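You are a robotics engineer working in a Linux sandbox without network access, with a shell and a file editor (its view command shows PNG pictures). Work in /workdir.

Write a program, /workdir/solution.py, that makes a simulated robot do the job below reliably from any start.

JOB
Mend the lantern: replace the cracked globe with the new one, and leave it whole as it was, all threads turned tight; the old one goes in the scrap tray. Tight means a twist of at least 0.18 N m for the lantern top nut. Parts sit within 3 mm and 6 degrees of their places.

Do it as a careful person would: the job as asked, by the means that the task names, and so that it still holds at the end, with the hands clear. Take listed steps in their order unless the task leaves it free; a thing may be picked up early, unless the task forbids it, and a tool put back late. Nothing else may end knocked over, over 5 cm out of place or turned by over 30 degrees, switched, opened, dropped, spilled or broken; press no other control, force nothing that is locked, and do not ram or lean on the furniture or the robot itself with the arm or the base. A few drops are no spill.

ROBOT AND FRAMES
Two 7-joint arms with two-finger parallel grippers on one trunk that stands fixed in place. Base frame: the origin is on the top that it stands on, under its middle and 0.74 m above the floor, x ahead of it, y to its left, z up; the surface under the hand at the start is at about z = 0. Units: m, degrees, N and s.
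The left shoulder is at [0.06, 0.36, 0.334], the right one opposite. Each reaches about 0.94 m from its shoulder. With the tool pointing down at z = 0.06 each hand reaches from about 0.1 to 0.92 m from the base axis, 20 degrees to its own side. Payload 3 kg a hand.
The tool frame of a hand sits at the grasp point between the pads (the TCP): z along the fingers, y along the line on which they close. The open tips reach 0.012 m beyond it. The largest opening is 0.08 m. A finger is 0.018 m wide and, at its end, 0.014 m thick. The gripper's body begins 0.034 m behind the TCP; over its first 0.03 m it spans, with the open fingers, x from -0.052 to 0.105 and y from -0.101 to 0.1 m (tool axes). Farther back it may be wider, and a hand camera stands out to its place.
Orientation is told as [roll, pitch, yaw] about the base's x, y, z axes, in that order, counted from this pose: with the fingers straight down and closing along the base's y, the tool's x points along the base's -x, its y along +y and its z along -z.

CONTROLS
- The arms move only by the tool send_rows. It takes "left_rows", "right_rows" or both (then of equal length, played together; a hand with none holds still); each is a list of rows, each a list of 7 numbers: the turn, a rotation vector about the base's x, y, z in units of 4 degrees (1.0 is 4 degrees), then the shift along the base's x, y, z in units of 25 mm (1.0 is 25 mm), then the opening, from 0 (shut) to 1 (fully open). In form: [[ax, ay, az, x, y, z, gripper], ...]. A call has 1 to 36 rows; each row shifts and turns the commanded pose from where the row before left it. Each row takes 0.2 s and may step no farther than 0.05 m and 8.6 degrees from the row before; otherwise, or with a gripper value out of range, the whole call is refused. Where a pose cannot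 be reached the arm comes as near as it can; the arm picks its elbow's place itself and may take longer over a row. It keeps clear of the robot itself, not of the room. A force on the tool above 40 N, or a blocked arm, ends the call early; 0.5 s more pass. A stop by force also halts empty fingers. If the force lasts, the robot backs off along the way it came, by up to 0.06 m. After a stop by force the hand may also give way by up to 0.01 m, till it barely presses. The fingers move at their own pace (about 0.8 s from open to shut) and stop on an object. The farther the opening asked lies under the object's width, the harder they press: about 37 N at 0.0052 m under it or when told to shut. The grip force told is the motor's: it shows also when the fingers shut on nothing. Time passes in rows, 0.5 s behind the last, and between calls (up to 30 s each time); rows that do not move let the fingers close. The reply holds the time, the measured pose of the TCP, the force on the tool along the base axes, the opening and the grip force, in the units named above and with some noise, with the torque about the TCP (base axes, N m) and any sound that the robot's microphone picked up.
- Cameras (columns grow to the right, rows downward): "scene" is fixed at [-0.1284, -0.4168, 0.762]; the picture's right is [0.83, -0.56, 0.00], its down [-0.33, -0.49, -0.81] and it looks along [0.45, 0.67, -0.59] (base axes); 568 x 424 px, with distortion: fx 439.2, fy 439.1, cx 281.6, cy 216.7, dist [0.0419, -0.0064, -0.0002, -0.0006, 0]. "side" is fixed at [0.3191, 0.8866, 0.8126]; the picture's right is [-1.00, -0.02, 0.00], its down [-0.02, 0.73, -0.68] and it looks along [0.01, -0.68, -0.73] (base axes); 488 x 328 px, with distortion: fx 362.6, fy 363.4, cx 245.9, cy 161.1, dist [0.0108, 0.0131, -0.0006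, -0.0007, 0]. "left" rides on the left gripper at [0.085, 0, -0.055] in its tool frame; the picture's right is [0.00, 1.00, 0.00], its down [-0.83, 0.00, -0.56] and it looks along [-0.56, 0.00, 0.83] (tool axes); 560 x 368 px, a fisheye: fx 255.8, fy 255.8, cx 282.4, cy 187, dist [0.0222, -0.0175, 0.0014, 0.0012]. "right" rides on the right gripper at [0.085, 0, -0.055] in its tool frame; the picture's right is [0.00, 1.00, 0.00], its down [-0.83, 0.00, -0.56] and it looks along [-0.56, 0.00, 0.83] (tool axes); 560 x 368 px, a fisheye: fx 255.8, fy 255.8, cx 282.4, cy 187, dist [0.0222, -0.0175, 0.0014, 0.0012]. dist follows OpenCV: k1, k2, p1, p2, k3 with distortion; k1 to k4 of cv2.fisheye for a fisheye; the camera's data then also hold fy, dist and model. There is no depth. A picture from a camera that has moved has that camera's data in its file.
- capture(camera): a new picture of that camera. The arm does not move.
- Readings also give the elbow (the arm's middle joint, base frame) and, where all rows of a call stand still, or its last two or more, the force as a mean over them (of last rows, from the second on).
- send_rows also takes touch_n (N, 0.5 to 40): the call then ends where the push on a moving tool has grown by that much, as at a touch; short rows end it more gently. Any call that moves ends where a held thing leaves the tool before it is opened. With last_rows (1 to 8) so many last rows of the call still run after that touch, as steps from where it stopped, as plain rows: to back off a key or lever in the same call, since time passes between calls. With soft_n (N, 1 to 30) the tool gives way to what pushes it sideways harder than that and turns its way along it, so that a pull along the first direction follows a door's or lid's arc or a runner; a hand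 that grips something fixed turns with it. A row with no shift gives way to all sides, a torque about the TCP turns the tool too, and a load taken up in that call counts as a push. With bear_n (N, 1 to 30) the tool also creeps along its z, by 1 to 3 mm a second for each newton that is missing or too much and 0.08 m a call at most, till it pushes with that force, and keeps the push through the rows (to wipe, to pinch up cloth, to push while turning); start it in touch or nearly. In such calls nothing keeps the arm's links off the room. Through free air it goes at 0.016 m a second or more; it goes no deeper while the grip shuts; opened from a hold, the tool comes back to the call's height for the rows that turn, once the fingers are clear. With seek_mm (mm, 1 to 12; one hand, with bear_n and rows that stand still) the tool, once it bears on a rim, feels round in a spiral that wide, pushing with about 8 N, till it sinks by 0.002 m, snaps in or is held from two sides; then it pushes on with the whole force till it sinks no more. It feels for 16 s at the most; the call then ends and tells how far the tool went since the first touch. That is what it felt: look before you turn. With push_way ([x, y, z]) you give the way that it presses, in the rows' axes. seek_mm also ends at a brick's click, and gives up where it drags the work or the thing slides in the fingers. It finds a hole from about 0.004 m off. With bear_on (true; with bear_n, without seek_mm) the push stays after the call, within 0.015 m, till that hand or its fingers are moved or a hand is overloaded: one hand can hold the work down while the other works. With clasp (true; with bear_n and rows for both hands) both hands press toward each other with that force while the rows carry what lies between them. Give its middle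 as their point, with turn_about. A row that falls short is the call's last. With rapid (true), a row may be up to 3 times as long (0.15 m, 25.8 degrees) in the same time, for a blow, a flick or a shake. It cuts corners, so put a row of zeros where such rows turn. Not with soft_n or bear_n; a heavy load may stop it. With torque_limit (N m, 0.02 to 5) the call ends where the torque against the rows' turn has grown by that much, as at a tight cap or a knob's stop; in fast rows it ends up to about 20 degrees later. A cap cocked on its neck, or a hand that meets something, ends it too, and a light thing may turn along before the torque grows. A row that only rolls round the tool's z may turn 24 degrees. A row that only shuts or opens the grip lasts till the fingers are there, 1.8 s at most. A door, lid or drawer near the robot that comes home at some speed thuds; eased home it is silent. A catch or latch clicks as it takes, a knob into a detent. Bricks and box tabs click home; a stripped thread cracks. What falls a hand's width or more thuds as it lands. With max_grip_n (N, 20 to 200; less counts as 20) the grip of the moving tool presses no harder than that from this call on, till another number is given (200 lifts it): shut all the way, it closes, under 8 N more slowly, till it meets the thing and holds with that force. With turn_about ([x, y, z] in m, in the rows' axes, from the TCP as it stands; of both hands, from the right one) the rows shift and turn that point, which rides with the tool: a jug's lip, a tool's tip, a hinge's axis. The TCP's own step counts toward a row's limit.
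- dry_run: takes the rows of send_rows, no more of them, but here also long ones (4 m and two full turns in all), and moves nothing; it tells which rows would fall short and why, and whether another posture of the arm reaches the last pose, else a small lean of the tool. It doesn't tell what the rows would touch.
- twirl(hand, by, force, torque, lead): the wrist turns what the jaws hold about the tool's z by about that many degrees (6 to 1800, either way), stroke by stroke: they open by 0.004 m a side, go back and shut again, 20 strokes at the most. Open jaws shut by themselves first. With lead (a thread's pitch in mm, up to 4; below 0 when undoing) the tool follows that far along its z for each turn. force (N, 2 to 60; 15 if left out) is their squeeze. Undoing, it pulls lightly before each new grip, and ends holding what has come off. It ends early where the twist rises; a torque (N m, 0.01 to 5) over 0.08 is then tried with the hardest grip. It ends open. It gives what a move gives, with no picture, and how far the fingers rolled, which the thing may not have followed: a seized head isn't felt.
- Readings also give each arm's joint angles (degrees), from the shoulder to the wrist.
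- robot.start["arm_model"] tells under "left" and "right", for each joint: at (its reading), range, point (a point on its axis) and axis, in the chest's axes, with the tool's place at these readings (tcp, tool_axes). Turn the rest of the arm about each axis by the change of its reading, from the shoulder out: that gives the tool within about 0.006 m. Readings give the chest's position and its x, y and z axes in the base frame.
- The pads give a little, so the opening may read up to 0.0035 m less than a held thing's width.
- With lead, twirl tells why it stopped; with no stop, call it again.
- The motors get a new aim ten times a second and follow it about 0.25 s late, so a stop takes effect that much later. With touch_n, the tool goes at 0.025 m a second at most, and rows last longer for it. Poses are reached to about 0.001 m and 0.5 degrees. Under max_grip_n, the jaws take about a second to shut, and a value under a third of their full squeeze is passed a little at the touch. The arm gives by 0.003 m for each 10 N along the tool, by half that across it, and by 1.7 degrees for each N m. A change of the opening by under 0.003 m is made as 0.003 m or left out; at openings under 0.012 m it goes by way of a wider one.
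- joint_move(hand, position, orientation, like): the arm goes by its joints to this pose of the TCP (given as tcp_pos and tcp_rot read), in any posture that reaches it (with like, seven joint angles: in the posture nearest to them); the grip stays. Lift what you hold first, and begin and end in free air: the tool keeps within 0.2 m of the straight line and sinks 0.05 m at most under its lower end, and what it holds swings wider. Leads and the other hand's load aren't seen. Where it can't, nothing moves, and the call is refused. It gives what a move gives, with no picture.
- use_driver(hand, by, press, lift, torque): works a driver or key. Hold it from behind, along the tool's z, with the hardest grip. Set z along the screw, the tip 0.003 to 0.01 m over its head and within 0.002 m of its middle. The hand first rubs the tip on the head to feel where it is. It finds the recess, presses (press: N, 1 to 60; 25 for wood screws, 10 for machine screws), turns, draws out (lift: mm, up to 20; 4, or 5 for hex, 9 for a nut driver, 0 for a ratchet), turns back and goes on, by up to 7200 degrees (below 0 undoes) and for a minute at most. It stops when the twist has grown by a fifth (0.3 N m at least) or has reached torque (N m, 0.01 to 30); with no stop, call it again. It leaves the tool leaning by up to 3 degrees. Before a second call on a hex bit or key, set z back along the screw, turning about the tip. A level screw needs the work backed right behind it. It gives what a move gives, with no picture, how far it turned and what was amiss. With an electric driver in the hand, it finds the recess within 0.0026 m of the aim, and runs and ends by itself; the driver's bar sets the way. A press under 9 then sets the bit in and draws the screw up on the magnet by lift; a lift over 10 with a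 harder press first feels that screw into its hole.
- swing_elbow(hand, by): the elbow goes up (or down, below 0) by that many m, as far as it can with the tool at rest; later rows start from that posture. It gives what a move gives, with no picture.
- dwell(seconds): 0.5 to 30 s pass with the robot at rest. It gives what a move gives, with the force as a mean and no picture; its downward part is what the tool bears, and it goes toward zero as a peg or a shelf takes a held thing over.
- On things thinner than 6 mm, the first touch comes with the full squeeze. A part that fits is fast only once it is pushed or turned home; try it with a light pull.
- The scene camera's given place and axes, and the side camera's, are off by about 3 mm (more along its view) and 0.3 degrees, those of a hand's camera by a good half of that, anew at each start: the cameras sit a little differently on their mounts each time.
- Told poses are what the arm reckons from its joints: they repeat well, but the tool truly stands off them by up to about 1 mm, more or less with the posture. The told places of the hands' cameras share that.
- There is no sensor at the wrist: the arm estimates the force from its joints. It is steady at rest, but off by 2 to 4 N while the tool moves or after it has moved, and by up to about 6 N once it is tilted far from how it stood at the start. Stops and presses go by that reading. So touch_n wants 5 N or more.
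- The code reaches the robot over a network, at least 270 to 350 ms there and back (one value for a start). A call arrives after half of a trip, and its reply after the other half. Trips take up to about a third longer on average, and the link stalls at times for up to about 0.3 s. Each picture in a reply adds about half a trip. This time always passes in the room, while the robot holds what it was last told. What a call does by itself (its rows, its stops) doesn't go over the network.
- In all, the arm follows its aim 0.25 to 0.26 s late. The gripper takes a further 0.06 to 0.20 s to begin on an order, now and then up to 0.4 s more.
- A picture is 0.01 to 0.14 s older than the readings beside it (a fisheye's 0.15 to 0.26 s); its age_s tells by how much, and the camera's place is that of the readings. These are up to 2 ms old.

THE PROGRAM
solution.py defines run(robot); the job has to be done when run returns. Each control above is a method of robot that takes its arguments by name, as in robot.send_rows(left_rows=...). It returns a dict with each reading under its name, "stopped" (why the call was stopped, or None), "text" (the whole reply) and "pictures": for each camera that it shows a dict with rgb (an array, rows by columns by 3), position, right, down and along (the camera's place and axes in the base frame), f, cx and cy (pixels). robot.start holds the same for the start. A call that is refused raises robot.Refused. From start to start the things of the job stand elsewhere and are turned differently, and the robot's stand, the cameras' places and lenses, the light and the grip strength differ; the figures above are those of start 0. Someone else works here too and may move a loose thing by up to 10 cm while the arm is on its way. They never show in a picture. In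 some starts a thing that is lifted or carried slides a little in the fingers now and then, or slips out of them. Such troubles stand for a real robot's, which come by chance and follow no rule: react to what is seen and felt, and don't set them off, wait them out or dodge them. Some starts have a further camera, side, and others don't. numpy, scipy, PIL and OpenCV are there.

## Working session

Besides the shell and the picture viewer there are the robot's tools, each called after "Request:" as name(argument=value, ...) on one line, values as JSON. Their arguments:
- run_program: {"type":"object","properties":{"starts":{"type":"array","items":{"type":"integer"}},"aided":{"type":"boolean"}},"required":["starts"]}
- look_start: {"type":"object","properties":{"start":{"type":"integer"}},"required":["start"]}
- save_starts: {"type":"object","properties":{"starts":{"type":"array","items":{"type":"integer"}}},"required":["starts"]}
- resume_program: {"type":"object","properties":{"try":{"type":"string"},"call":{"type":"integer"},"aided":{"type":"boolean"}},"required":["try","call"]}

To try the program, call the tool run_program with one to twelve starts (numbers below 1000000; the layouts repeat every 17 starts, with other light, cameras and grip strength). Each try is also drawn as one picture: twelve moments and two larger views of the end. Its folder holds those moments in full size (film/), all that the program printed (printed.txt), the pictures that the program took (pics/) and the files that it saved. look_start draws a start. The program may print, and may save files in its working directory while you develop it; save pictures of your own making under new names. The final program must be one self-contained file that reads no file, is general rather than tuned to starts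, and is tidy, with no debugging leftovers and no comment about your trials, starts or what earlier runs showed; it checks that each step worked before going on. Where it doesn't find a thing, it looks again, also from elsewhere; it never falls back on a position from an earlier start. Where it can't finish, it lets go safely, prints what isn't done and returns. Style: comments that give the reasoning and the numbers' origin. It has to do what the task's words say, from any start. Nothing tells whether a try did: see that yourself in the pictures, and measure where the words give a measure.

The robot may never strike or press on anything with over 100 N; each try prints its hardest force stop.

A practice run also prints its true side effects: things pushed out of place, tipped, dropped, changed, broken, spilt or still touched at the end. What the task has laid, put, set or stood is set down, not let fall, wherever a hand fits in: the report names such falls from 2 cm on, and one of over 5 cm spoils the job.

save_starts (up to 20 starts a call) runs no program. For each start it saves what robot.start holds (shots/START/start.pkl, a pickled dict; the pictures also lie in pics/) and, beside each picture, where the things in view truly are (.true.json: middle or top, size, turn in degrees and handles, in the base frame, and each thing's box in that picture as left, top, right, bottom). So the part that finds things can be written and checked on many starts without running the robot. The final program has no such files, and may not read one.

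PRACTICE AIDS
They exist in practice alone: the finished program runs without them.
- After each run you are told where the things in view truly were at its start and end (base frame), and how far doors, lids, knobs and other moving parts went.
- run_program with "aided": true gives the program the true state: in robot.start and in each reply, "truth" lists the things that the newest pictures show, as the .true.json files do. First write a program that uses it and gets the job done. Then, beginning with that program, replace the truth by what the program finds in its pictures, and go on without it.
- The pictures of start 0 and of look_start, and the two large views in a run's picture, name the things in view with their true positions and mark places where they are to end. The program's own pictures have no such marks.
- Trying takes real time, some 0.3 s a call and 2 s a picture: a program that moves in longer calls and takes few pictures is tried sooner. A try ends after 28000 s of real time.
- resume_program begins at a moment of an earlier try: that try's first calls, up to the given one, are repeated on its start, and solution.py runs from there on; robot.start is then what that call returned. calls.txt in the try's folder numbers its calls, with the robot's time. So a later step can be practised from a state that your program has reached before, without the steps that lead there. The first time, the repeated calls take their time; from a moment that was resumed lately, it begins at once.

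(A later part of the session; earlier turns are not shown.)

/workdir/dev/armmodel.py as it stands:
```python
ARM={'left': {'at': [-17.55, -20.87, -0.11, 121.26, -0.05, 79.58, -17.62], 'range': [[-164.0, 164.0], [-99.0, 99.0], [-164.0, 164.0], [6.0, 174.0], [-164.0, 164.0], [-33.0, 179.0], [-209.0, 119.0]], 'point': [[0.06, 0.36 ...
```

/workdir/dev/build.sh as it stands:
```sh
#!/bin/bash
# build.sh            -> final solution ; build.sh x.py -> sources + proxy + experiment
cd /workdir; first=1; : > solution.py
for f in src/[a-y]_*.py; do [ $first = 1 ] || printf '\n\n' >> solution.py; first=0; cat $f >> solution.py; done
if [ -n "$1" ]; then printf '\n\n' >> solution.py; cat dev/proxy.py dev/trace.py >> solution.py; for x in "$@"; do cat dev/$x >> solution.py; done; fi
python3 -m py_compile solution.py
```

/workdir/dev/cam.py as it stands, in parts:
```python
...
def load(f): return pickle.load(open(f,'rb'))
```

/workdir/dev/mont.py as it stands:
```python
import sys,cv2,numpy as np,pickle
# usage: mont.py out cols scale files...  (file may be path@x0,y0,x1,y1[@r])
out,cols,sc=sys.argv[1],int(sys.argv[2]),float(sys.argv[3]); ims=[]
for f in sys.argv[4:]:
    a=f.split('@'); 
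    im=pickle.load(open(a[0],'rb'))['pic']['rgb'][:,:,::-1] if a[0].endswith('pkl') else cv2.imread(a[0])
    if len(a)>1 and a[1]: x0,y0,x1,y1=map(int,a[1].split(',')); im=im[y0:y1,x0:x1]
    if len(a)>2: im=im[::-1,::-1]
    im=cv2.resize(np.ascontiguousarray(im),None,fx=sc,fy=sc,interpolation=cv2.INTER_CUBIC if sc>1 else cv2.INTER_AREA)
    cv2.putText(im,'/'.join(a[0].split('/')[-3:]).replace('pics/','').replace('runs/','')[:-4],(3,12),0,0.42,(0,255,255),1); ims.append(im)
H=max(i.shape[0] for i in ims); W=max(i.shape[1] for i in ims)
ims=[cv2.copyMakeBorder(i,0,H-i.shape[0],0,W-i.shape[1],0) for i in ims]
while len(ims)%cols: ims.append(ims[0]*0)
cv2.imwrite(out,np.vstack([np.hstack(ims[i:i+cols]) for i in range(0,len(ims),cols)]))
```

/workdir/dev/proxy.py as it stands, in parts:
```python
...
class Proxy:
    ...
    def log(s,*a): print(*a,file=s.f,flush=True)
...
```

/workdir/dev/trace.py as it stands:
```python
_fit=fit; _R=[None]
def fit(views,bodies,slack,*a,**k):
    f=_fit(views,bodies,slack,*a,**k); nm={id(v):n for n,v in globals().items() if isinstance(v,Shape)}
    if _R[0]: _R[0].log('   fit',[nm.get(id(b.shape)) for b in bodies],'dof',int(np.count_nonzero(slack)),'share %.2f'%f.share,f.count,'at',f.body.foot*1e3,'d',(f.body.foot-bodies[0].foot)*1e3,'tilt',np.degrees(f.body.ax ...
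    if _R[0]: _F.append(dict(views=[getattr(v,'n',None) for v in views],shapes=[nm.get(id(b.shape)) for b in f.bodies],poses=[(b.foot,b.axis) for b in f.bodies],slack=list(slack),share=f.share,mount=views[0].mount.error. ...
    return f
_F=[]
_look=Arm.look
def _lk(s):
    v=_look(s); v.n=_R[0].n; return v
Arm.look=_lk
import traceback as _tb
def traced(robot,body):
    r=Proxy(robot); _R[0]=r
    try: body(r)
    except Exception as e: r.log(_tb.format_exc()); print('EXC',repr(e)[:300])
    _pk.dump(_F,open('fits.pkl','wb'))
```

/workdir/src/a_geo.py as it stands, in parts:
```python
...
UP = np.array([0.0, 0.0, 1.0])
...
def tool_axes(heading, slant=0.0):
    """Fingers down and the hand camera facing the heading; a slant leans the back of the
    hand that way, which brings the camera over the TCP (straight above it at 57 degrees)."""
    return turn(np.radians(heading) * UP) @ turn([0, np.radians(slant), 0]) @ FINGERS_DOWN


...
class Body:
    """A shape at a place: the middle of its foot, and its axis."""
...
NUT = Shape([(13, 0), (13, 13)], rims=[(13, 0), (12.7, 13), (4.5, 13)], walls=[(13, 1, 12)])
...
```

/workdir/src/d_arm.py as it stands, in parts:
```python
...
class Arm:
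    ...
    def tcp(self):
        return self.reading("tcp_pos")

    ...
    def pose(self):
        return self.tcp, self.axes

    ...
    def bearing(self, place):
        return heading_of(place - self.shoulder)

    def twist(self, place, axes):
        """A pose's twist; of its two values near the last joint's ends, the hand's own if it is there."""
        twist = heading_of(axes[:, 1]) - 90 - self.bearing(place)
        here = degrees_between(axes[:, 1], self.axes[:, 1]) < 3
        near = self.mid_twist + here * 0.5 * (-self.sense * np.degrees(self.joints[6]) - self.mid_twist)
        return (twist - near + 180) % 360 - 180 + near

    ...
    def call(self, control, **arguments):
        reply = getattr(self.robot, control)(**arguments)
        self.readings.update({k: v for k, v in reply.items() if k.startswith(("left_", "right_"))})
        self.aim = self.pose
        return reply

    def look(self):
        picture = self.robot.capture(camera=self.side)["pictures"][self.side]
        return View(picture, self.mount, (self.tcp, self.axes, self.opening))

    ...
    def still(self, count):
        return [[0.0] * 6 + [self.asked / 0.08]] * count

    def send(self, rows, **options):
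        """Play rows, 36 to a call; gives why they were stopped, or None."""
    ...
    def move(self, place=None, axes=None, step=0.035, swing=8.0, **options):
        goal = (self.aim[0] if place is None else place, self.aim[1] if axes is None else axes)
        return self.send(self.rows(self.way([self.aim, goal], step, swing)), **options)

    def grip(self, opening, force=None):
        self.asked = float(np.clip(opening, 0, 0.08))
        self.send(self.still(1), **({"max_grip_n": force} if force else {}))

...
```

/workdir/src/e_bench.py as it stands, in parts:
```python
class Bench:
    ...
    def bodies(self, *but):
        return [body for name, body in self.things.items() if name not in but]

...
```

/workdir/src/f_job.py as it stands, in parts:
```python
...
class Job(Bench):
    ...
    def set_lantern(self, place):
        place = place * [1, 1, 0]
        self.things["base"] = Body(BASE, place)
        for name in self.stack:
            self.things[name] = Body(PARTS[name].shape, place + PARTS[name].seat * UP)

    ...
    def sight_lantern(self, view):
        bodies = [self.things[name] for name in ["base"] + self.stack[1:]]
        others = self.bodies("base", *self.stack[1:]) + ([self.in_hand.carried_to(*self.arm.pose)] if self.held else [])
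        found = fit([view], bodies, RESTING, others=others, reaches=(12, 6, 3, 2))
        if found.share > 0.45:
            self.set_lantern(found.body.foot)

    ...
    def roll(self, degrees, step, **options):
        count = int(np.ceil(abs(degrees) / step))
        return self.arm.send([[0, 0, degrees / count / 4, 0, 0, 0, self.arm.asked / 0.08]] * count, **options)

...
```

```bash
cd /workdir; cat > dev/nutlog.py <<'E'
import sys,re
for d in sys.argv[1:]:
    print('==',d); L=open(f'/workdir/runs/{d}/log.txt').read().split('\n')
    on=False
    for i,l in enumerate(L):
        if 'bear_n' in l: on=True
        if on and ('bear_n' in l or 'twirl' in l): print(re.sub(r"q \[.*?\]|send_rows r|twirl r 0 \{.*?\}|fingers rolled|strokes",'',l)[:170])
        if on and 'capture' in l: print('   ',re.findall(r"'(?:base|nut|hood)': \(.*?\)",l)); break
E
python3 dev/nutlog.py 012_start{0,1,2,4,8,9,13,14}
```

```text
== 012_start0
74 t85.4  15 {'bear_n': 20} [0.3286, 0.1869, 0.1996] [-0.3, 0.0, -176.2] F [0.1, 0.2, 19.9] Mz 0.09 w 0.024 37.2  
78 t153.5  [0.3279, 0.1871, 0.2023] [0.4, -0.7, 123.6] F [0.2, 0.2, 0.3] Mz 0.07 w 0.0392 0.0  : -720.0 | : 6
80 t217.1  [0.3281, 0.187, 0.2043] [0.3, -0.1, 124.2] F [0.1, 1.0, -1.0] Mz 0.11 w 0.0392 0.0  : -720.0 | : 6
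82 t266.9  [0.3274, 0.1865, 0.2101] [-0.1, 0.1, -76.2] F [-0.5, 1.5, -2.2] Mz 0.1 w 0.0252 17.0  : -700.0 | : 5 | stopped: it has come off its thread and is still held
    ["'base': (328, 187, 99, -11, 0)", "'hood': (328, 187, 175, -11, 0)", "'nut': (328, 187, 205, 18, 0)"]
== 012_start1
74 t84.8  15 {'bear_n': 20} [0.2786, 0.08, 0.2005] [0.2, 0.4, -176.9] F [1.0, -8.4, 19.5] Mz -0.13 w 0.0242 36.5  
78 t153.9  [0.2853, 0.0804, 0.2019] [-0.5, -0.2, 124.0] F [0.5, -0.1, -2.1] Mz -0.05 w 0.0395 0.1  : -720.0 | : 6
80 t218.2  [0.2835, 0.0821, 0.2041] [-0.4, -0.3, 123.8] F [-0.2, 1.0, -1.2] Mz -0.05 w 0.0403 0.1  : -720.0 | : 6
82 t283.9  [0.2827, 0.0837, 0.2064] [-0.2, 0.2, 124.1] F [0.1, 0.7, -0.9] Mz -0.13 w 0.0402 0.0  : -720.0 | : 6
84 t350.1  [0.2803, 0.0801, 0.2078] [0.1, -0.1, 124.0] F [0.3, 0.2, 0.3] Mz -0.21 w 0.0395 0.0  : -720.0 | : 6
86 t395.2  [0.2782, 0.08, 0.2128] [0.2, 0.3, -106.7] F [-1.6, -0.3, -2.4] Mz -0.11 w 0.0254 17.6  : -491.0 | : 6 | stopped: it has come off its thread and is still held
    ["'base': (278, 81, 99, 39, 0)", "'hood': (279, 81, 175, 37, 0)", "'nut': (278, 81, 206, -122, 0)"]
== 012_start2
74 t84.4  15 {'bear_n': 20} [0.2055, 0.1185, 0.2005] [0.1, 0.4, -167.1] F [-2.3, -6.8, 19.1] Mz -0.09 w 0.0242 41.1  
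78 t152.8  [0.2079, 0.118, 0.2034] [0.4, -0.7, 133.1] F [0.7, -0.4, -1.1] Mz 0.0 w 0.0394 0.0  : -720.0 | : 6
80 t216.3  [0.2075, 0.1183, 0.2035] [0.3, -0.7, 133.0] F [-1.0, -0.6, -0.8] Mz 0.08 w 0.0396 0.1  : -720.0 | : 6
82 t281.9  [0.2074, 0.1181, 0.2062] [0.0, -0.4, 133.4] F [0.1, 0.4, -1.3] Mz 0.09 w 0.0403 0.1  : -720.0 | : 6
84 t321.9  [0.2071, 0.1207, 0.2112] [-0.2, 0.1, -97.6] F [0.4, 0.1, -3.7] Mz 0.02 w 0.0254 19.6  : -312.0 | : 6 | stopped: it has come off its thread and is still held
    ["'base': (207, 120, 99, -35, 0)", "'hood': (207, 120, 175, -35, 0)", "'nut': (207, 120, 204, 138, 0)"]
== 012_start4
73 t86.4  15 {'bear_n': 20} [0.277, 0.1122, 0.2] [-0.2, 0.4, -175.3] F [0.3, -8.3, 22.1] Mz -0.15 w 0.0241 34.6  
77 t154.7  [0.2789, 0.1105, 0.203] [0.1, 0.4, -113.1] F [-2.7, -0.2, 1.4] Mz 0.19 w 0.0405 0.1  : -720.0 | : 6
79 t223.9  [0.278, 0.113, 0.2053] [-0.3, -0.1, 125.8] F [-2.0, 0.8, 0.5] Mz -0.08 w 0.0393 0.1  : -720.0 | : 6
81 t289.3  [0.278, 0.1133, 0.2057] [0.8, 0.3, 125.4] F [-1.0, 0.8, 0.8] Mz 0.23 w 0.0384 0.1  : -720.0 | : 6
83 t354.9  [0.2791, 0.1136, 0.2075] [0.3, 0.3, 125.7] F [-1.1, -0.5, 0.8] Mz 0.13 w 0.0386 0.1  : -720.0 | : 6
85 t392.2  [0.2787, 0.1134, 0.2118] [0.2, 0.1, -64.5] F [-1.0, 1.7, -0.9] Mz 0.05 w 0.0253 20.6  : -410.0 | : 5 | stopped: it has come off its thread and is still held
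    ["'base': (278, 114, 99, -41, 0)", "'hood': (278, 113, 175, -41, 0)", "'nut': (278, 114, 204, -41, 0)"]
== 012_start8
74 t85.1  15 {'bear_n': 20} [0.269, 0.0697, 0.1999] [-0.2, 0.1, -176.3] F [-1.0, -4.4, 19.5] Mz 0.15 w 0.0241 33.9  
78 t153.1  [0.2685, 0.0695, 0.2025] [0.5, -0.7, 124.3] F [0.7, -0.8, 0.3] Mz 0.04 w 0.0395 0.1  : -720.0 | : 6
80 t217.0  [0.2679, 0.0698, 0.204] [-0.9, -0.1, 124.1] F [0.0, -1.3, -0.7] Mz -0.01 w 0.0395 0.1  : -720.0 | : 6
82 t281.6  [0.268, 0.0701, 0.2059] [-0.4, -0.4, 124.3] F [0.0, -2.1, 0.8] Mz 0.1 w 0.0395 0.1  : -720.0 | : 6
84 t353.9  [0.2683, 0.0674, 0.2074] [-0.3, -0.3, 123.3] F [0.9, -0.2, 0.1] Mz 0.18 w 0.0395 0.1  : -720.0 | : 7
86 t393.1  [0.2653, 0.0583, 0.2125] [0.3, 0.3, -116.2] F [1.3, -0.6, -0.4] Mz 0.02 w 0.0245 20.2  : -302.0 | : 6 | stopped: it has come off its thread and is still held
    ["'base': (268, 62, 99, -43, 0)", "'hood': (268, 62, 175, -45, 0)", "'nut': (268, 62, 205, 172, 1)"]
== 012_start9
75 t84.0  15 {'bear_n': 20} [0.2767, 0.0805, 0.2001] [-0.6, 0.2, -176.4] F [0.4, -8.7, 21.5] Mz -0.03 w 0.0243 32.3  
79 t153.4  [0.2791, 0.0795, 0.2028] [-0.4, 0.5, 124.1] F [-0.5, 0.0, 1.7] Mz -0.01 w 0.0395 0.1  : -720.0 | : 6
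81 t219.1  [0.2791, 0.0797, 0.2041] [0.1, -0.4, 124.3] F [1.4, -0.2, 1.3] Mz 0.05 w 0.0395 0.1  : -720.0 | : 6
83 t284.1  [0.2792, 0.0796, 0.2061] [0.0, 0.2, 123.7] F [-1.0, 0.9, 0.8] Mz 0.11 w 0.0395 0.1  : -720.0 | : 6
85 t307.1  [0.2765, 0.0807, 0.2115] [-0.1, 0.1, -105.7] F [-0.5, 0.8, 0.9] Mz 0.1 w 0.0255 18.1  : -310.0 | : 3 | stopped: it has come off its thread and is still held
    ["'base': (275, 78, 99, 154, 0)", "'hood': (275, 78, 175, 153, 0)", "'nut': (275, 77, 204, 165, 0)"]
== 012_start13
75 t89.0  15 {'bear_n': 20} [0.2028, 0.0922, 0.1993] [-0.2, 0.2, -167.8] F [1.7, -0.3, 18.1] Mz 0.04 w 0.0252 40.8  
79 t158.1  [0.2013, 0.0924, 0.2024] [0.8, -0.3, 132.7] F [0.2, 0.0, 0.3] Mz -0.14 w 0.04 0.0  : -720.0 | : 6
81 t221.7  [0.2017, 0.0917, 0.2042] [-0.1, 0.5, 132.8] F [0.8, 0.5, -0.9] Mz 0.03 w 0.04 0.0  : -720.0 | : 6
83 t287.3  [0.2015, 0.0916, 0.2063] [0.3, 0.3, 132.3] F [1.6, -0.7, 0.2] Mz 0.09 w 0.0392 0.1  : -720.0 | : 6
85 t344.5  [0.2014, 0.09, 0.2123] [-0.1, 0.6, -107.2] F [0.7, 0.2, -1.3] Mz 0.07 w 0.0244 19.5  : -661.0 | : 6 | stopped: it has come off its thread and is still held
    ["'base': (202, 94, 99, -155, 0)", "'hood': (202, 94, 175, -153, 0)", "'nut': (203, 93, 204, -108, 0)"]
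== 012_start14
73 t84.5  15 {'bear_n': 20} [0.2372, 0.1316, 0.2001] [0.2, 0.3, -170.1] F [2.3, -8.3, 19.7] Mz -0.12 w 0.0242 43.1  
77 t154.5  [0.2401, 0.1313, 0.2033] [0.1, 0.2, 130.1] F [0.1, -0.2, -0.6] Mz -0.22 w 0.0393 0.1  : -720.0 | : 6
79 t220.9  [0.2403, 0.1323, 0.204] [0.6, 0.4, 130.1] F [-0.2, -0.1, -0.8] Mz -0.07 w 0.0405 0.0  : -720.0 | : 6
81 t273.7  [0.241, 0.1328, 0.2113] [0.3, 0.4, -59.4] F [-1.4, 1.7, -1.0] Mz -0.16 w 0.0253 16.3  : -710.0 | : 5 | stopped: it has come off its thread and is still held
    ["'base': (242, 133, 99, -104, 0)", "'hood': (242, 134, 175, -103, 0)", "'nut': (241, 133, 204, -69, 0)"]
```

```bash
cd /workdir; cat > dev/moves.py <<'E'
import sys,re,ast
for d in sys.argv[1:]:
    print('==',d); last={}; prev=''
    for l in open(f'/workdir/runs/{d}/log.txt'):
        if ' capture ' in l:
            T=ast.literal_eval(l[l.index('{'):])
            for n,t in T.items():
                if n in last and last[n][2]<45 and t[2]<45 and max(abs(t[0]-last[n][0]),abs(t[1]-last[n][1]))>8: print(l.split()[0],n,last[n],'->',t,'| hand',re.findall(r'\[.*?\]',prev)[:1])
                last[n]=t
        elif ' t' in l[:6]: prev=l
        if 'left the tool' in l: print(l[:200])
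E
python3 dev/moves.py $(cd runs; ls -d 012*); for s in 3 10; do grep -v ' dry ' runs/012_start$s/log.txt | grep -B5 'left the tool' | head -6 | cut -c1-200; done
```

```text
== 012_start0
== 012_start1
== 012_start10
259 t551.6 send_rows r 6  [0.1505, 0.126, 0.2451] [-0.3, -0.2, -145.1] F [1.3, 0.5, 0.8] Mz -0.24 w 0.0 31.0 q [55, -3, 24, 135, 2, 47, -137] heard: thud | stopped in row 6 (right hand): the held thin
<run_path>.Unfinished: the hand was stopped: stopped in row 6 (right hand): the held thing left the tool; the commanded pose is now the measured one

== 012_start11
== 012_start13
200 ring (303, 14, 11, -167, 0) -> (383, 1, 11, -172, 0) | hand ['[0.3019, 0.0119, 0.0747]']
== 012_start14
== 012_start2
== 012_start3
85 t266.4 send_rows r 5  [0.3776, 0.1564, 0.2322] [0.3, 0.8, -81.8] F [-1.3, -2.1, -2.2] Mz -0.02 w 0.0156 0.0 q [2, 31, 62, 112, -33, 57, -198] stopped in row 5 (right hand): the held thing left the 
<run_path>.Unfinished: the hand was stopped: stopped in row 5 (right hand): the held thing left the tool; the commanded pose is now the measured one

== 012_start4
== 012_start6
== 012_start8
228 cra (319, -211, 39, -80, 0) -> (297, -253, 39, -96, 0) | hand ['[0.2692, 0.0561, 0.2818]']
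234 hood (228, 223, 13, -95, 0) -> (184, 164, 13, -92, 0) | hand ['[0.2275, 0.2197, 0.0761]']
== 012_start9
82 t263.1 twirl r 0 {'by': -720, 'force': 20, 'lead': -1.0} [0.3777, 0.1562, 0.212] [0.3, 0.8, -81.9] F [-0.8, -2.9, -1.5] Mz 0.13 w 0.0255 18.1 q [3, 32, 60, 112, -35, 55, -197] fingers rolled: -700.
83 t264.1 send_rows r 1 {'max_grip_n': 200} [0.3777, 0.1562, 0.2118] [0.3, 0.8, -81.9] F [-0.8, -2.9, -1.5] Mz 0.13 w 0.0252 30.8 q [3, 32, 60, 112, -35, 55, -197] 
84 capture right {'base': (378, 157, 99, -58, 0), 'new': (213, 275, 35, -71, 0), 'hood': (378, 157, 175, -57, 0), 'nut': (378, 156, 204, -29, 0), 'cra': (378, 157, 112, -57, 0), 'tray': (270, -60, 15,
   fit ['NUT'] dof 2 share 0.61 89 at [378.11 156.94 198.1 ] d [0.41 0.74 0.  ] tilt [0. 0.] sd [0.1  0.08 0.  ]
   fit ['NUT'] dof 6 share 0.84 86 at [378.75 152.57 195.53] d [ 0.64 -4.37 -2.57] tilt [-0.23  2.37] sd [0.38 0.09 0.27]
85 t266.4 send_rows r 5  [0.3776, 0.1564, 0.2322] [0.3, 0.8, -81.8] F [-1.3, -2.1, -2.2] Mz -0.02 w 0.0156 0.0 q [2, 31, 62, 112, -33, 57, -198] stopped in row 5 (right hand): the held thing left the 
255 t546.8 send_rows r 1 {'max_grip_n': 200} [0.1504, 0.1263, 0.026] [-0.3, -0.2, -145.1] F [2.0, 1.3, 0.0] Mz -0.14 w 0.0297 41.7 q [65, 28, 12, 136, -17, 17, -123] 
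256 capture right {'base': (310, 145, 99, -52, 0), 'new': (310, 145, 112, -55, 0), 'hood': (150, 126, 13, -36, 0), 'nut': (510, -37, 7, 60, 0), 'cra': (271, -62, 39, -122, 0), 'tray': (270, -60, 15, -
   fit ['HOOD'] dof 2 share 0.60 138 at [149.21 126.79   0.  ] d [-1.32  0.08  0.  ] tilt [0. 0.] sd [0.06 0.07 0.  ]
   fit ['HOOD'] dof 6 share 0.76 137 at [148.27 126.5   -1.54] d [-0.94 -0.29 -1.54] tilt [0.96 0.04] sd [0.1  0.07 0.1 ]
257 t549.1 send_rows r 5  [0.1505, 0.1261, 0.0553] [-0.3, -0.2, -145.1] F [0.9, 0.8, -0.4] Mz -0.26 w 0.0297 42.4 q [63, 23, 14, 137, -15, 21, -125] 
259 t551.6 send_rows r 6  [0.1505, 0.126, 0.2451] [-0.3, -0.2, -145.1] F [1.3, 0.5, 0.8] Mz -0.24 w 0.0 31.0 q [55, -3, 24, 135, 2, 47, -137] heard: thud | stopped in row 6 (right hand): the held thin
```

```bash
cd /workdir; tail -3 runs/012_start0/log.txt | cut -c1-220; cat > dev/e10.py <<'E'
def run(robot):
    robot.start['arm_model']=ARM
    def body(r):
        j=Job(r); a=j.arm; a.asked=0; c=np.array([0.3283,0.1866,0]); S=_ST
        a.mount.error=np.array(S); j.stack=['new globe','ring','hood']; j.set_lantern(c); b=a.bearing(c)
        j.roll(-(a.twist(*a.aim)+90),10,bear_n=8); j.look()
        z=0.207
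        for k in range(10):
            a.grip(0.04); a.move(a.aim[0]+0.012*UP); a.aim=a.pose
            j.roll(170-a.twist(*a.aim),20); R=tool_axes(b+170); a.move(None,R)
            v=j.look(); j.sight_lantern(v); f=fit([v],[Body(NUT,j.lantern+(z-0.015)*UP)],[.001,.001,.003,0,0,0],others=j.bodies())
            z=max(z-0.0009,0.2025); a.move(j.lantern+z*UP,R,step=0.005); a.grip(0,200)
            st=j.roll(-260,8,bear_n=15,torque_limit=0.3)
            if st: break
        j.look()
        for lim in (0.3,0.3,0.4,0.4):
            a.call('dwell',seconds=1); a.grip(0.04); a.call('dwell',seconds=1); a.move(a.aim[0]+0.012*UP); a.aim=a.pose; R=tool_axes(b+100); a.move(None,R); j.sight_lantern(j.look()); a.move(j.lantern+0.2025*UP,R,step=0.005); a.grip(0)
            a.send(a.still(8),bear_n=22,bear_on=True)
            j.roll(-60,2,bear_n=22,torque_limit=lim,bear_on=True); j.look()
    traced(robot,body)
E
python3 -c "
import pickle;print('_ST=',pickle.load(open('runs/012_start0/state.pkl','rb'))['mount'].tolist())" > dev/st.py; dev/build.sh armmodel.py st.py e10.py
```

```text
296 t584.1 send_rows r 19 {'touch_n': 6} [0.3281, 0.1867, 0.2067] [0.4, -0.3, 3.9] F [1.9, 2.5, -0.1] Mz 0.0 w 0.0248 37.0 q [43, 20, 22, 113, -10, 48, 67] stopped in row 17 (right hand): the force on the tool changed by
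SEAT nut (array([0.33, 0.19, 0.2 ]), np.float64(0.005899999999828903))
297 capture right {'base': (328, 187, 99, -11, 0), 'new': (329, 186, 112, -59, 0), 'hood': (328, 186, 175, -9, 0), 'nut': (328, 187, 200, -23, 0), 'cra': (269, -61, 39, -80, 0), 'tray': (270, -60, 15, -90, 0)}
```

Request:
resume_program(try="012_start0", call=297, aided=true)

```text
start 0: the program ran to its end; ended at 815 s after 119 calls; force stops 0; side effects: lamp nut is still touched; picture: runs/013_start0/film.png
truly, at the start (base frame, m): gas lantern base middle [0.329, 0.187, 0.099], turned -11.0 degrees; new globe middle [0.209, 0.178, 0.035], turned -62.0 degrees; lantern hood middle [0.329, 0.187, 0.174], turned -11.0 degrees; lantern top nut middle [0.329, 0.187, 0.193], turned -11.0 degrees; cracked globe middle [0.329, 0.187, 0.112], turned -11.0 degrees; scrap tray top [0.27, -0.06, 0.004], turned -90.0 degrees; leaflet middle [0.567, 0.426, 0.133], turned -78.0 degrees
truly, at the end (base frame, m): gas lantern base middle [0.328, 0.187, 0.099], turned -9.0 degrees; new globe middle [0.329, 0.187, 0.112], turned -57.0 degrees; lantern hood middle [0.329, 0.186, 0.174], turned -4.0 degrees; lantern top nut middle [0.328, 0.187, 0.193], turned -32.0 degrees; cracked globe middle [0.269, -0.061, 0.039], turned -80.0 degrees; scrap tray top [0.27, -0.06, 0.004], turned -90.0 degrees; scrap tray middle [0.27, -0.06, 0.015], turned -90.0 degrees; leaflet middle [0.567, 0.426, 0.133], turned -78.0 degrees
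```

```bash
cd /workdir; cat > dev/short.py <<'E'
import sys,re
L=open(f'/workdir/runs/{sys.argv[1]}/log.txt').read().split('\n'); pat=sys.argv[2] if len(sys.argv)>2 else '.'
lo=int(sys.argv[3]) if len(sys.argv)>3 else 0; hi=int(sys.argv[4]) if len(sys.argv)>4 else 10**9; n=0
import os
keep=os.environ.get('T','base|nut')
for l in L:
    if l[:1].isdigit(): n=int(l.split()[0])
    if not lo<=n<=hi or not re.search(pat,l): continue
    if ' capture ' in l: l=l.split()[0]+'   '+' '.join(re.findall(r"'(?:%s)': \(.*?\)"%keep,l)).replace("'",'')
    l=re.sub(r"; the commanded pose.*| \(right hand\)|send_rows r|'| sd \[.*|tilt \[0\. 0\.\]",'',l)
    if not os.environ.get('Q'): l=re.sub(r" q \[.*?\]",'',l)
    print(re.sub(r'\s+',' ',l)[:200])
E
python3 dev/short.py 013_start0 'bear|dwell|capture'
```

```text
1 t586.3 4 {bear_n: 8} [0.328, 0.1866, 0.2065] [0.4, -0.4, -26.0] F [1.8, 0.4, 6.0] Mz 0.08 w 0.0248 37.4 
2 base: (328, 187, 99, -11, 0) nut: (328, 187, 199, -53, 0)
7 base: (328, 187, 99, -11, 0) nut: (328, 187, 199, -53, 0)
10 t605.5 33 {bear_n: 15, torque_limit: 0.3} [0.3288, 0.1868, 0.2047] [0.1, -0.1, -26.3] F [-2.4, -1.8, 14.5] Mz -0.01 w 0.024 37.4 
15 base: (329, 187, 99, -11, 0) nut: (329, 187, 199, 46, 0)
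18 t623.5 33 {bear_n: 15, torque_limit: 0.3} [0.3275, 0.1875, 0.2041] [0.0, -0.2, -26.3] F [-6.0, -1.8, 14.2] Mz 0.01 w 0.024 37.0 
23 base: (329, 187, 99, -11, 0) nut: (329, 187, 198, 152, 0)
26 t641.6 33 {bear_n: 15, torque_limit: 0.3} [0.3286, 0.1869, 0.2033] [0.2, 0.0, -25.8] F [-0.9, -0.6, 14.0] Mz -0.11 w 0.0248 37.0 
31 base: (329, 187, 99, -11, 0) nut: (329, 187, 197, -105, 0)
34 t659.4 33 {bear_n: 15, torque_limit: 0.3} [0.3286, 0.1869, 0.2024] [0.1, 0.0, -26.2] F [-2.7, -2.9, 16.2] Mz 0.0 w 0.0252 37.3 
39 base: (329, 187, 99, -11, 0) nut: (329, 187, 196, -5, 0)
42 t679.0 33 {bear_n: 15, torque_limit: 0.3} [0.3289, 0.1872, 0.2005] [0.1, 0.0, -26.3] F [-0.9, 0.5, 12.8] Mz 0.03 w 0.0252 37.0 
47 base: (329, 187, 99, -11, 0) nut: (329, 187, 196, 93, 0)
50 t697.4 33 {bear_n: 15, torque_limit: 0.3} [0.3294, 0.187, 0.2013] [0.2, -0.2, -26.1] F [-2.1, -1.4, 14.7] Mz -0.19 w 0.024 36.8 
55 base: (329, 187, 99, -11, 0) nut: (329, 187, 195, -169, 0)
58 t715.4 33 {bear_n: 15, torque_limit: 0.3} [0.3292, 0.1873, 0.2005] [0.0, -0.1, -26.2] F [-2.8, -0.2, 15.2] Mz -0.02 w 0.024 37.4 
63 base: (330, 187, 99, -11, 0) nut: (330, 187, 194, -63, 0)
66 t733.7 33 {bear_n: 15, torque_limit: 0.3} [0.3296, 0.1869, 0.1999] [0.1, 0.0, -26.0] F [-2.4, 1.4, 14.9] Mz -0.03 w 0.024 36.9 
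71 base: (330, 187, 99, -11, 0) nut: (330, 187, 194, 46, 0)
74 t747.9 33 {bear_n: 15, torque_limit: 0.3} [0.3294, 0.1868, 0.2007] [-0.3, 0.1, 165.4] F [-0.7, -0.1, 1.2] Mz 0.06 w 0.024 37.3 stopped in row 10: the torque grew by the amount asked
75 base: (330, 187, 99, -11, 0) nut: (330, 187, 193, -15, 0)
76 t750.3 dwell r 0 {seconds: 1} [0.3294, 0.1869, 0.2007] [-0.3, 0.1, 165.4] F [-0.9, -0.2, 0.3] Mz 0.05 w 0.024 36.8 
78 t753.6 dwell r 0 {seconds: 1} [0.3294, 0.1868, 0.2006] [-0.3, 0.1, 165.4] F [-0.3, 0.7, 0.2] Mz 0.06 w 0.04 0.0 
81 base: (330, 187, 99, -11, 0) nut: (330, 187, 193, -15, 0)
84 t761.4 8 {bear_n: 22, bear_on: True} [0.3302, 0.1869, 0.2015] [-0.1, 0.1, 164.1] F [-0.9, -4.7, 21.7] Mz 0.19 w 0.024 37.4 
85 t764.7 30 {bear_n: 22, torque_limit: 0.3, bear_on: True} [0.3299, 0.1866, 0.2004] [-0.1, 0.0, 148.0] F [1.0, -1.7, 4.2] Mz 0.02 w 0.024 36.9 stopped in row 9: the torque grew by the amount asked
86 base: (330, 187, 99, -11, 0) nut: (330, 187, 193, -30, 0)
87 t767.1 dwell r 0 {seconds: 1} [0.3299, 0.1865, 0.2004] [-0.1, 0.0, 148.0] F [1.7, -0.3, 1.4] Mz 0.06 w 0.024 37.0 
89 t770.4 dwell r 0 {seconds: 1} [0.3299, 0.1865, 0.2004] [-0.1, -0.1, 148.0] F [1.8, -0.2, 1.2] Mz 0.0 w 0.04 0.1 
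92 base: (330, 187, 99, -11, 0) nut: (330, 187, 193, -30, 0)
95 t778.4 8 {bear_n: 22, bear_on: True} [0.3308, 0.1865, 0.1997] [-0.3, 0.1, 163.7] F [-1.3, -5.9, 22.4] Mz 0.03 w 0.0252 36.4 
96 t781.7 30 {bear_n: 22, torque_limit: 0.3, bear_on: True} [0.331, 0.1858, 0.1998] [-0.1, 0.3, 150.7] F [-0.8, -0.3, 3.8] Mz -0.1 w 0.024 37.5 stopped in row 8: the torque grew by the amount asked
97 base: (329, 187, 99, -11, 0) nut: (329, 187, 193, -30, 0)
98 t784.2 dwell r 0 {seconds: 1} [0.3311, 0.1858, 0.1998] [-0.1, 0.2, 150.7] F [-1.5, 1.1, 1.5] Mz 0.0 w 0.024 37.4 
100 t787.2 dwell r 0 {seconds: 1} [0.3315, 0.1857, 0.1995] [-0.1, 0.2, 150.7] F [1.7, 1.2, 0.3] Mz 0.17 w 0.04 0.0 
103 base: (329, 187, 99, -11, 0) nut: (329, 187, 193, -30, 0)
106 t795.3 8 {bear_n: 22, bear_on: True} [0.3296, 0.187, 0.2021] [-0.3, 0.4, 164.0] F [-0.6, -4.0, 22.2] Mz 0.04 w 0.0248 36.8 
107 t797.9 30 {bear_n: 22, torque_limit: 0.4, bear_on: True} [0.3298, 0.1859, 0.1997] [-0.1, 0.2, 149.8] F [-1.7, -0.9, 3.0] Mz 0.14 w 0.024 37.2 stopped in row 9: the torque grew by the amount asked
108 base: (329, 187, 99, -10, 0) nut: (329, 187, 193, -31, 0)
109 t800.3 dwell r 0 {seconds: 1} [0.3298, 0.1859, 0.1997] [-0.1, 0.2, 149.8] F [-1.8, -1.4, 2.5] Mz 0.2 w 0.024 37.0 
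111 t803.4 dwell r 0 {seconds: 1} [0.3303, 0.1866, 0.1995] [-0.1, 0.2, 149.8] F [0.5, -0.8, 1.6] Mz -0.09 w 0.04 0.0 
114 base: (329, 187, 99, -10, 0) nut: (329, 187, 193, -31, 0)
117 t811.2 8 {bear_n: 22, bear_on: True} [0.3294, 0.1863, 0.2012] [-0.3, 0.3, 163.7] F [-1.3, -3.7, 21.5] Mz 0.01 w 0.0252 37.2 
118 t814.0 30 {bear_n: 22, torque_limit: 0.4, bear_on: True} [0.33, 0.185, 0.1995] [-0.2, 0.1, 148.3] F [-1.4, -2.4, 1.2] Mz -0.01 w 0.024 37.5 stopped in row 10: the torque grew by the amount asked
119 base: (328, 186, 99, -9, 0) nut: (328, 187, 193, -32, 0)
```

```bash
cd /workdir; cat > dev/e11.py <<'E'
def run(robot):
    robot.start['arm_model']=ARM
    def body(r):
        j=Job(r); a=j.arm; a.asked=0
        a.send(a.still(10),bear_n=28,bear_on=True)
        for k in range(30):
            j.roll(-20 if k<2 else -3,3,bear_n=28,bear_on=True); a.call('dwell',seconds=0.5)
            if k%2==0: a.look()
        for k in range(20):
            j.roll(4,3,bear_n=28,bear_on=True)
            if k%2==0: a.look()
    traced(robot,body)
E
dev/build.sh armmodel.py e11.py; sed -n '368,372p' runs/013_start0/calls.txt; python3 dev/short.py 013_start0 . 72 74
```

```text
368 741.6 s capture
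369 742.9 s send_rows
370 744.2 s send_rows
371 747.9 s send_rows
372 748.2 s capture
72 t742.9 1 [0.3302, 0.1856, 0.2026] [-0.1, 0.3, -126.5] F [0.5, 1.6, -0.5] Mz 0.02 w 0.04 0.0 
73 t744.2 1 {max_grip_n: 200} [0.3293, 0.1859, 0.2026] [0.0, 0.3, -126.5] F [-0.4, 2.8, -0.7] Mz -0.07 w 0.0248 37.5 
74 t747.9 33 {bear_n: 15, torque_limit: 0.3} [0.3294, 0.1868, 0.2007] [-0.3, 0.1, 165.4] F [-0.7, -0.1, 1.2] Mz 0.06 w 0.024 37.3 stopped in row 10: the torque grew by the amount asked
```

Request:
resume_program(try="013_start0", call=370, aided=true)

```text
start 0: the program ran to its end; ended at 859 s after 106 calls; force stops 0; side effects: lamp hood is still touched; lamp nut is still touched; picture: runs/014_start0/film.png
truly, at the start (base frame, m): gas lantern base middle [0.329, 0.187, 0.099], turned -11.0 degrees; new globe middle [0.209, 0.178, 0.035], turned -62.0 degrees; lantern hood middle [0.329, 0.187, 0.174], turned -11.0 degrees; lantern top nut middle [0.329, 0.187, 0.193], turned -11.0 degrees; cracked globe middle [0.329, 0.187, 0.112], turned -11.0 degrees; scrap tray top [0.27, -0.06, 0.004], turned -90.0 degrees; leaflet middle [0.567, 0.426, 0.133], turned -78.0 degrees
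truly, at the end (base frame, m): gas lantern base middle [0.332, 0.189, 0.099], turned -12.0 degrees; new globe middle [0.332, 0.189, 0.112], turned -60.0 degrees; lantern hood middle [0.332, 0.189, 0.175], turned -3.0 degrees; lantern top nut middle [0.332, 0.189, 0.194], turned 9.0 degrees; cracked globe middle [0.269, -0.061, 0.039], turned -80.0 degrees; scrap tray top [0.27, -0.06, 0.004], turned -90.0 degrees; scrap tray middle [0.27, -0.06, 0.015], turned -90.0 degrees; leaflet middle [0.567, 0.426, 0.133], turned -78.0 degrees
```

```bash
cd /workdir; python3 dev/short.py 014_start0 'send_rows|capture' | sed 's/{bear_n: 28, bear_on: True}//'
```

```text
1 t747.0 10  [0.3294, 0.1873, 0.1999] [0.0, 0.5, -126.3] F [-5.3, -5.2, 28.8] Mz 0.19 w 0.024 36.5 
2 t749.3 7  [0.3295, 0.1873, 0.1997] [-0.1, 0.4, -146.0] F [-3.8, -6.4, 28.1] Mz 0.08 w 0.024 37.8 
4 base: (330, 187, 99, -11, 0) nut: (330, 187, 194, 34, 0)
5 t753.4 7  [0.3297, 0.1875, 0.1997] [-0.2, 0.3, -166.3] F [-5.9, -6.2, 27.7] Mz 0.01 w 0.024 37.4 
7 t755.8 1  [0.3297, 0.1875, 0.1996] [-0.2, 0.3, -168.9] F [-5.2, -7.0, 29.7] Mz -0.05 w 0.024 36.8 
9 base: (330, 187, 99, -11, 0) nut: (330, 188, 194, 11, 0)
10 t758.7 1  [0.3298, 0.1876, 0.1996] [-0.1, 0.3, -171.9] F [-4.8, -6.9, 28.0] Mz 0.01 w 0.024 37.4 
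12 t761.1 1  [0.3298, 0.1877, 0.1996] [-0.2, 0.4, -175.0] F [-4.4, -6.3, 28.2] Mz 0.18 w 0.024 37.7 
14 base: (330, 188, 99, -11, 0) nut: (330, 188, 194, 5, 0)
15 t764.0 1  [0.3299, 0.1877, 0.1996] [-0.3, 0.4, -178.0] F [-1.7, -2.9, 27.4] Mz -0.02 w 0.024 36.7 
17 t766.4 1  [0.3299, 0.1877, 0.1996] [-0.2, 0.3, 179.0] F [-2.1, -3.5, 28.7] Mz 0.28 w 0.024 36.8 
19 base: (330, 188, 99, -11, 0) nut: (330, 188, 193, -1, 0)
20 t769.3 1  [0.3299, 0.1878, 0.1996] [-0.3, 0.4, 175.9] F [-2.1, -2.4, 29.4] Mz 0.02 w 0.024 37.1 
22 t771.7 1  [0.3299, 0.1876, 0.1994] [-0.8, 0.5, 173.0] F [-3.1, -3.3, 26.3] Mz 0.21 w 0.0244 37.1 
24 base: (330, 188, 99, -11, 0) nut: (330, 188, 193, -7, 0)
25 t774.6 1  [0.3299, 0.1876, 0.1994] [-0.8, 0.5, 169.9] F [-3.6, -4.8, 28.0] Mz 0.13 w 0.0244 37.2 
27 t777.0 1  [0.3299, 0.1877, 0.1993] [-0.8, 0.4, 167.1] F [-4.0, -6.7, 28.3] Mz 0.31 w 0.024 36.5 
29 base: (331, 188, 99, -11, 0) nut: (331, 188, 193, -13, 0)
30 t780.0 1  [0.33, 0.1877, 0.1993] [-0.9, 0.2, 163.9] F [-1.8, -4.9, 29.2] Mz 0.26 w 0.0244 36.8 
32 t782.4 1  [0.33, 0.1878, 0.1993] [-0.9, 0.2, 161.0] F [-2.6, -5.4, 25.7] Mz 0.21 w 0.0244 36.9 
34 base: (331, 188, 99, -12, 0) nut: (331, 188, 193, -19, 0)
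35 t785.3 1  [0.33, 0.1879, 0.1992] [-0.9, 0.2, 158.0] F [-3.4, -5.1, 26.3] Mz 0.01 w 0.0244 37.5 
37 t787.7 1  [0.33, 0.188, 0.1992] [-0.9, 0.3, 155.2] F [-3.2, -5.9, 27.9] Mz 0.26 w 0.0244 36.6 
39 base: (331, 188, 99, -12, 0) nut: (331, 188, 193, -25, 0)
40 t790.6 1  [0.3301, 0.1881, 0.1992] [-0.8, 0.3, 152.5] F [-2.9, -6.0, 28.5] Mz 0.42 w 0.0244 37.2 
42 t793.0 1  [0.3301, 0.1881, 0.1992] [-0.9, 0.2, 149.5] F [-3.8, -5.6, 28.0] Mz 0.47 w 0.0244 37.2 
44 base: (331, 188, 99, -12, 0) nut: (331, 189, 193, -30, 0)
45 t796.0 1  [0.3302, 0.1884, 0.1992] [-0.9, 0.3, 146.6] F [-4.1, -5.0, 27.0] Mz 0.49 w 0.0244 37.3 
47 t798.4 1  [0.3302, 0.1885, 0.1992] [-1.0, 0.2, 143.5] F [-4.2, -6.2, 29.5] Mz 0.39 w 0.0244 37.0 
49 base: (331, 189, 99, -12, 0) nut: (331, 189, 193, -36, 0)
50 t801.2 1  [0.3302, 0.1886, 0.1991] [-1.1, 0.3, 140.8] F [-3.7, -4.2, 26.5] Mz 0.38 w 0.0244 37.5 
52 t803.6 1  [0.3302, 0.1887, 0.1991] [-1.1, 0.0, 137.8] F [-2.4, -2.1, 28.5] Mz 0.46 w 0.0244 37.2 
54 base: (331, 189, 99, -12, 0) nut: (331, 189, 193, -41, 0)
55 t806.5 1  [0.3302, 0.1888, 0.199] [-1.3, 0.1, 135.0] F [-1.7, -1.1, 28.1] Mz 0.67 w 0.0244 37.0 
57 t808.9 1  [0.3302, 0.1888, 0.199] [-1.3, 0.0, 131.4] F [-1.9, 0.4, 24.6] Mz 0.34 w 0.0244 37.4 
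59 base: (331, 189, 99, -12, 0) nut: (331, 189, 193, -47, 0)
60 t811.9 1  [0.3303, 0.1888, 0.199] [-1.3, -0.1, 128.5] F [-1.9, -1.0, 28.6] Mz 0.39 w 0.0244 37.0 
62 t814.2 1  [0.3304, 0.1889, 0.1988] [-1.4, -0.1, 125.5] F [-2.4, -1.3, 27.6] Mz 0.4 w 0.0244 37.4 
64 base: (331, 189, 99, -13, 0) nut: (331, 189, 193, -53, 0)
65 t817.2 1  [0.3304, 0.1889, 0.1988] [-1.4, -0.1, 122.4] F [-4.1, -1.9, 29.8] Mz 0.14 w 0.0244 36.8 
67 t819.5 1  [0.3305, 0.1889, 0.1988] [-1.4, -0.1, 119.6] F [-3.7, -0.9, 29.2] Mz 0.42 w 0.0244 36.9 
69 base: (331, 189, 99, -13, 0) nut: (331, 189, 193, -59, 0)
70 t822.5 1  [0.3305, 0.189, 0.1988] [-1.4, -0.1, 116.5] F [-3.3, -0.5, 25.7] Mz 0.2 w 0.0244 36.4 
72 t824.9 1  [0.3306, 0.189, 0.1988] [-1.4, 0.0, 113.5] F [-4.7, -0.2, 29.1] Mz 0.4 w 0.0244 36.6 
74 base: (331, 189, 99, -13, 0) nut: (331, 189, 193, -65, 0)
75 t827.8 1  [0.3306, 0.1891, 0.1988] [-1.4, -0.1, 110.7] F [-2.9, -0.7, 26.3] Mz 0.51 w 0.0244 36.7 
77 t830.4 2  [0.3307, 0.189, 0.1988] [-1.3, -0.4, 113.2] F [-4.4, -1.2, 28.4] Mz -0.12 w 0.0244 36.7 
78 base: (331, 189, 99, -13, 0) nut: (331, 189, 193, -66, 0)
79 t832.1 2  [0.3307, 0.189, 0.1988] [-1.3, -0.5, 117.1] F [-3.4, -1.5, 26.6] Mz -0.16 w 0.0244 37.5 
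80 t833.4 2  [0.3308, 0.189, 0.1988] [-1.2, -0.5, 121.3] F [-4.5, -1.0, 27.0] Mz -0.01 w 0.0244 37.2 
81 base: (331, 189, 99, -13, 0) nut: (331, 189, 193, -58, 0)
82 t835.1 2  [0.3308, 0.189, 0.1988] [-1.2, -0.5, 125.3] F [-4.9, -1.1, 28.1] Mz -0.11 w 0.0244 36.2 
83 t836.4 2  [0.3308, 0.189, 0.1989] [-1.2, -0.5, 129.3] F [-4.8, -0.4, 28.5] Mz -0.16 w 0.0244 37.3 
84 base: (331, 189, 99, -13, 0) nut: (331, 189, 193, -50, 0)
85 t838.2 2  [0.3309, 0.189, 0.1989] [-1.2, -0.2, 133.2] F [-3.0, -2.7, 28.8] Mz -0.18 w 0.0244 36.9 
86 t839.4 2  [0.3309, 0.1891, 0.1986] [-0.4, -0.2, 137.4] F [-2.6, -2.1, 28.7] Mz -0.15 w 0.0244 36.9 
87 base: (331, 189, 99, -13, 0) nut: (331, 189, 193, -43, 0)
88 t841.2 2  [0.3309, 0.1891, 0.1986] [-0.4, -0.2, 141.4] F [-3.8, -0.4, 30.7] Mz -0.08 w 0.0244 36.8 
89 t842.4 2  [0.3309, 0.1892, 0.1985] [-0.3, -0.2, 145.5] F [-3.8, -0.3, 29.0] Mz -0.26 w 0.0244 37.0 
90 base: (331, 189, 99, -13, 0) nut: (332, 189, 193, -35, 0)
91 t844.2 2  [0.3309, 0.1891, 0.1985] [-0.4, -0.1, 149.3] F [-2.6, 0.7, 27.5] Mz -0.02 w 0.0244 37.0 
92 t845.4 2  [0.3309, 0.1891, 0.1985] [-0.4, -0.1, 153.3] F [-1.1, 1.6, 27.3] Mz -0.19 w 0.0244 37.2 
93 base: (332, 189, 99, -13, 0) nut: (332, 189, 193, -27, 0)
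94 t847.2 2  [0.3309, 0.1891, 0.1985] [-0.4, -0.1, 157.3] F [-1.8, 1.4, 26.5] Mz -0.12 w 0.0244 36.9 
95 t848.4 2  [0.3309, 0.1891, 0.1985] [-0.4, -0.1, 161.3] F [-1.8, 0.7, 27.7] Mz -0.15 w 0.0244 37.1 
96 base: (332, 189, 99, -13, 0) nut: (332, 189, 193, -19, 0)
97 t850.2 2  [0.3309, 0.1891, 0.1985] [-0.3, 0.0, 165.3] F [-2.8, 1.6, 27.3] Mz -0.26 w 0.0244 36.8 
98 t851.4 2  [0.3309, 0.1891, 0.1985] [-0.4, 0.1, 169.4] F [-1.8, -1.2, 30.9] Mz -0.15 w 0.0244 37.2 
99 base: (332, 189, 99, -12, 0) nut: (332, 189, 193, -11, 0)
100 t853.2 2  [0.3309, 0.1891, 0.1985] [-0.3, 0.2, 173.2] F [-0.6, -2.1, 30.0] Mz -0.08 w 0.0244 37.2 
101 t854.5 2  [0.3309, 0.1891, 0.1985] [-0.3, 0.2, 177.4] F [-2.6, -0.6, 28.6] Mz -0.12 w 0.0244 37.5 
102 base: (332, 189, 99, -12, 0) nut: (332, 189, 193, -3, 0)
103 t856.2 2  [0.3309, 0.1891, 0.1986] [-0.3, 0.2, -178.6] F [-1.1, -1.2, 27.1] Mz 0.02 w 0.0244 37.1 
104 t857.5 2  [0.3309, 0.1891, 0.1986] [-0.3, 0.3, -174.4] F [0.1, -1.5, 26.9] Mz -0.13 w 0.0244 37.3 
105 base: (332, 189, 99, -12, 0) nut: (332, 189, 194, 5, 0)
106 t859.2 2  [0.3309, 0.1891, 0.1986] [-0.3, 0.3, -170.7] F [-2.9, -3.3, 27.3] Mz 0.1 w 0.0244 37.5 
```

```bash
cd /workdir; grep -c . runs/014_start0/log.txt; grep -i 'heard\|crack' runs/01[2-4]*/log.txt | cut -c1-60,200-300 | head -20; grep dwell runs/014_start0/log.txt | sed 's/.*Mz \([-0-9.]*\) .*/\1/' | tr '\n' ' '; cat runs/014_start0/printed.txt | head; ls runs/014_start0; python3 dev/mont.py dev/a.png 1 1 "$(ls shots/11/pics/000_scene.png)" >/dev/null; ls runs/012_start11/pics | head -20
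```

```text
106
runs/012_start10/log.txt:259 t551.6 send_rows r 6  [0.1505, right hand): the held thing left the tool; the commanded pose is now the measured one
runs/012_start8/log.txt:226 t600.4 send_rows r 1  [0.2692, 0
0.04 -0.02 -0.1 0.0 0.15 -0.03 0.27 -0.1 0.18 0.15 0.29 0.19 0.19 -0.02 0.2 0.33 0.39 0.47 0.28 0.2 0.38 0.56 0.32 0.31 0.32 0.06 0.3 0.07 0.28 0.41 calls.txt
film
film.png
fits.pkl
log.txt
pics
printed.txt
solution.py
v0004.pkl
v0009.pkl
v0014.pkl
v0019.pkl
v0024.pkl
v0029.pkl
v0034.pkl
v0039.pkl
v0044.pkl
v0049.pkl
v0054.pkl
v0059.pkl
v0064.pkl
v0069.pkl
v0074.pkl
v0078.pkl
v0081.pkl
v0084.pkl
v0087.pkl
v0090.pkl
v0093.pkl
v0096.pkl
v0099.pkl
v0102.pkl
v0105.pkl
000_left.json
000_left.png
000_right.json
000_right.png
000_scene.json
000_scene.png
000_side.json
000_side.png
002_left.json
002_left.png
011_right.json
011_right.png
014_right.json
014_right.png
017_right.json
017_right.png
019_right.json
019_right.png
026_right.json
026_right.png
```

```bash
cd /workdir; cat > dev/e11.py <<'E'
def run(robot):
    robot.start['arm_model']=ARM
    def body(r):
        j=Job(r); a=j.arm; a.grip(0.04); a.move(np.array([0.3297,0.1868,0.2065])); a.grip(0)
        def mz(n=6): return np.mean([a.call('dwell',seconds=0.5)['right_moment'][2] for _ in range(n)])
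        def show(tag):
            m=mz(); a.look(); T=r.truth; r.log('MZ',tag,'%.2f'%m,'hand %.0f z %.4f'%(r.last['right_tcp_rot'][2],a.tcp[2]),'nut',T['lantern top nut']['yaw'],'hood',T['lantern hood']['yaw'],'base',T['gas lantern base']['yaw'])
        a.send(a.still(10),bear_n=25,bear_on=True); show('press')
        for d in [-20,-20,-10,-8,-6,-6,-6,-6,-8,-8,-10,-15,-20,-30,-40,-40,8,8,15,30,40,40,40,40,20,20]:
            j.roll(d,3,bear_n=25,bear_on=True); show(d)
    traced(robot,body)
E
dev/build.sh armmodel.py e11.py
```

```text
(no output)
```

Request:
resume_program(try="013_start0", call=370, aided=true)

```text
start 0: the program ran to its end; ended at 1038 s after 219 calls; force stops 2, the hardest at 55 N; side effects: lamp nut is still touched; picture: runs/015_start0/film.png
truly, at the start (base frame, m): gas lantern base middle [0.329, 0.187, 0.099], turned -11.0 degrees; new globe middle [0.209, 0.178, 0.035], turned -62.0 degrees; lantern hood middle [0.329, 0.187, 0.174], turned -11.0 degrees; lantern top nut middle [0.329, 0.187, 0.193], turned -11.0 degrees; cracked globe middle [0.329, 0.187, 0.112], turned -11.0 degrees; scrap tray top [0.27, -0.06, 0.004], turned -90.0 degrees; leaflet middle [0.567, 0.426, 0.133], turned -78.0 degrees
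truly, at the end (base frame, m): gas lantern base middle [0.334, 0.192, 0.099], turned -12.0 degrees; new globe middle [0.334, 0.192, 0.112], turned -60.0 degrees; lantern hood middle [0.334, 0.191, 0.175], turned -7.0 degrees; lantern top nut middle [0.334, 0.192, 0.194], turned 116.0 degrees; cracked globe middle [0.269, -0.061, 0.039], turned -80.0 degrees; scrap tray top [0.27, -0.06, 0.004], turned -90.0 degrees; scrap tray middle [0.27, -0.06, 0.015], turned -90.0 degrees; leaflet middle [0.567, 0.426, 0.133], turned -78.0 degrees
```

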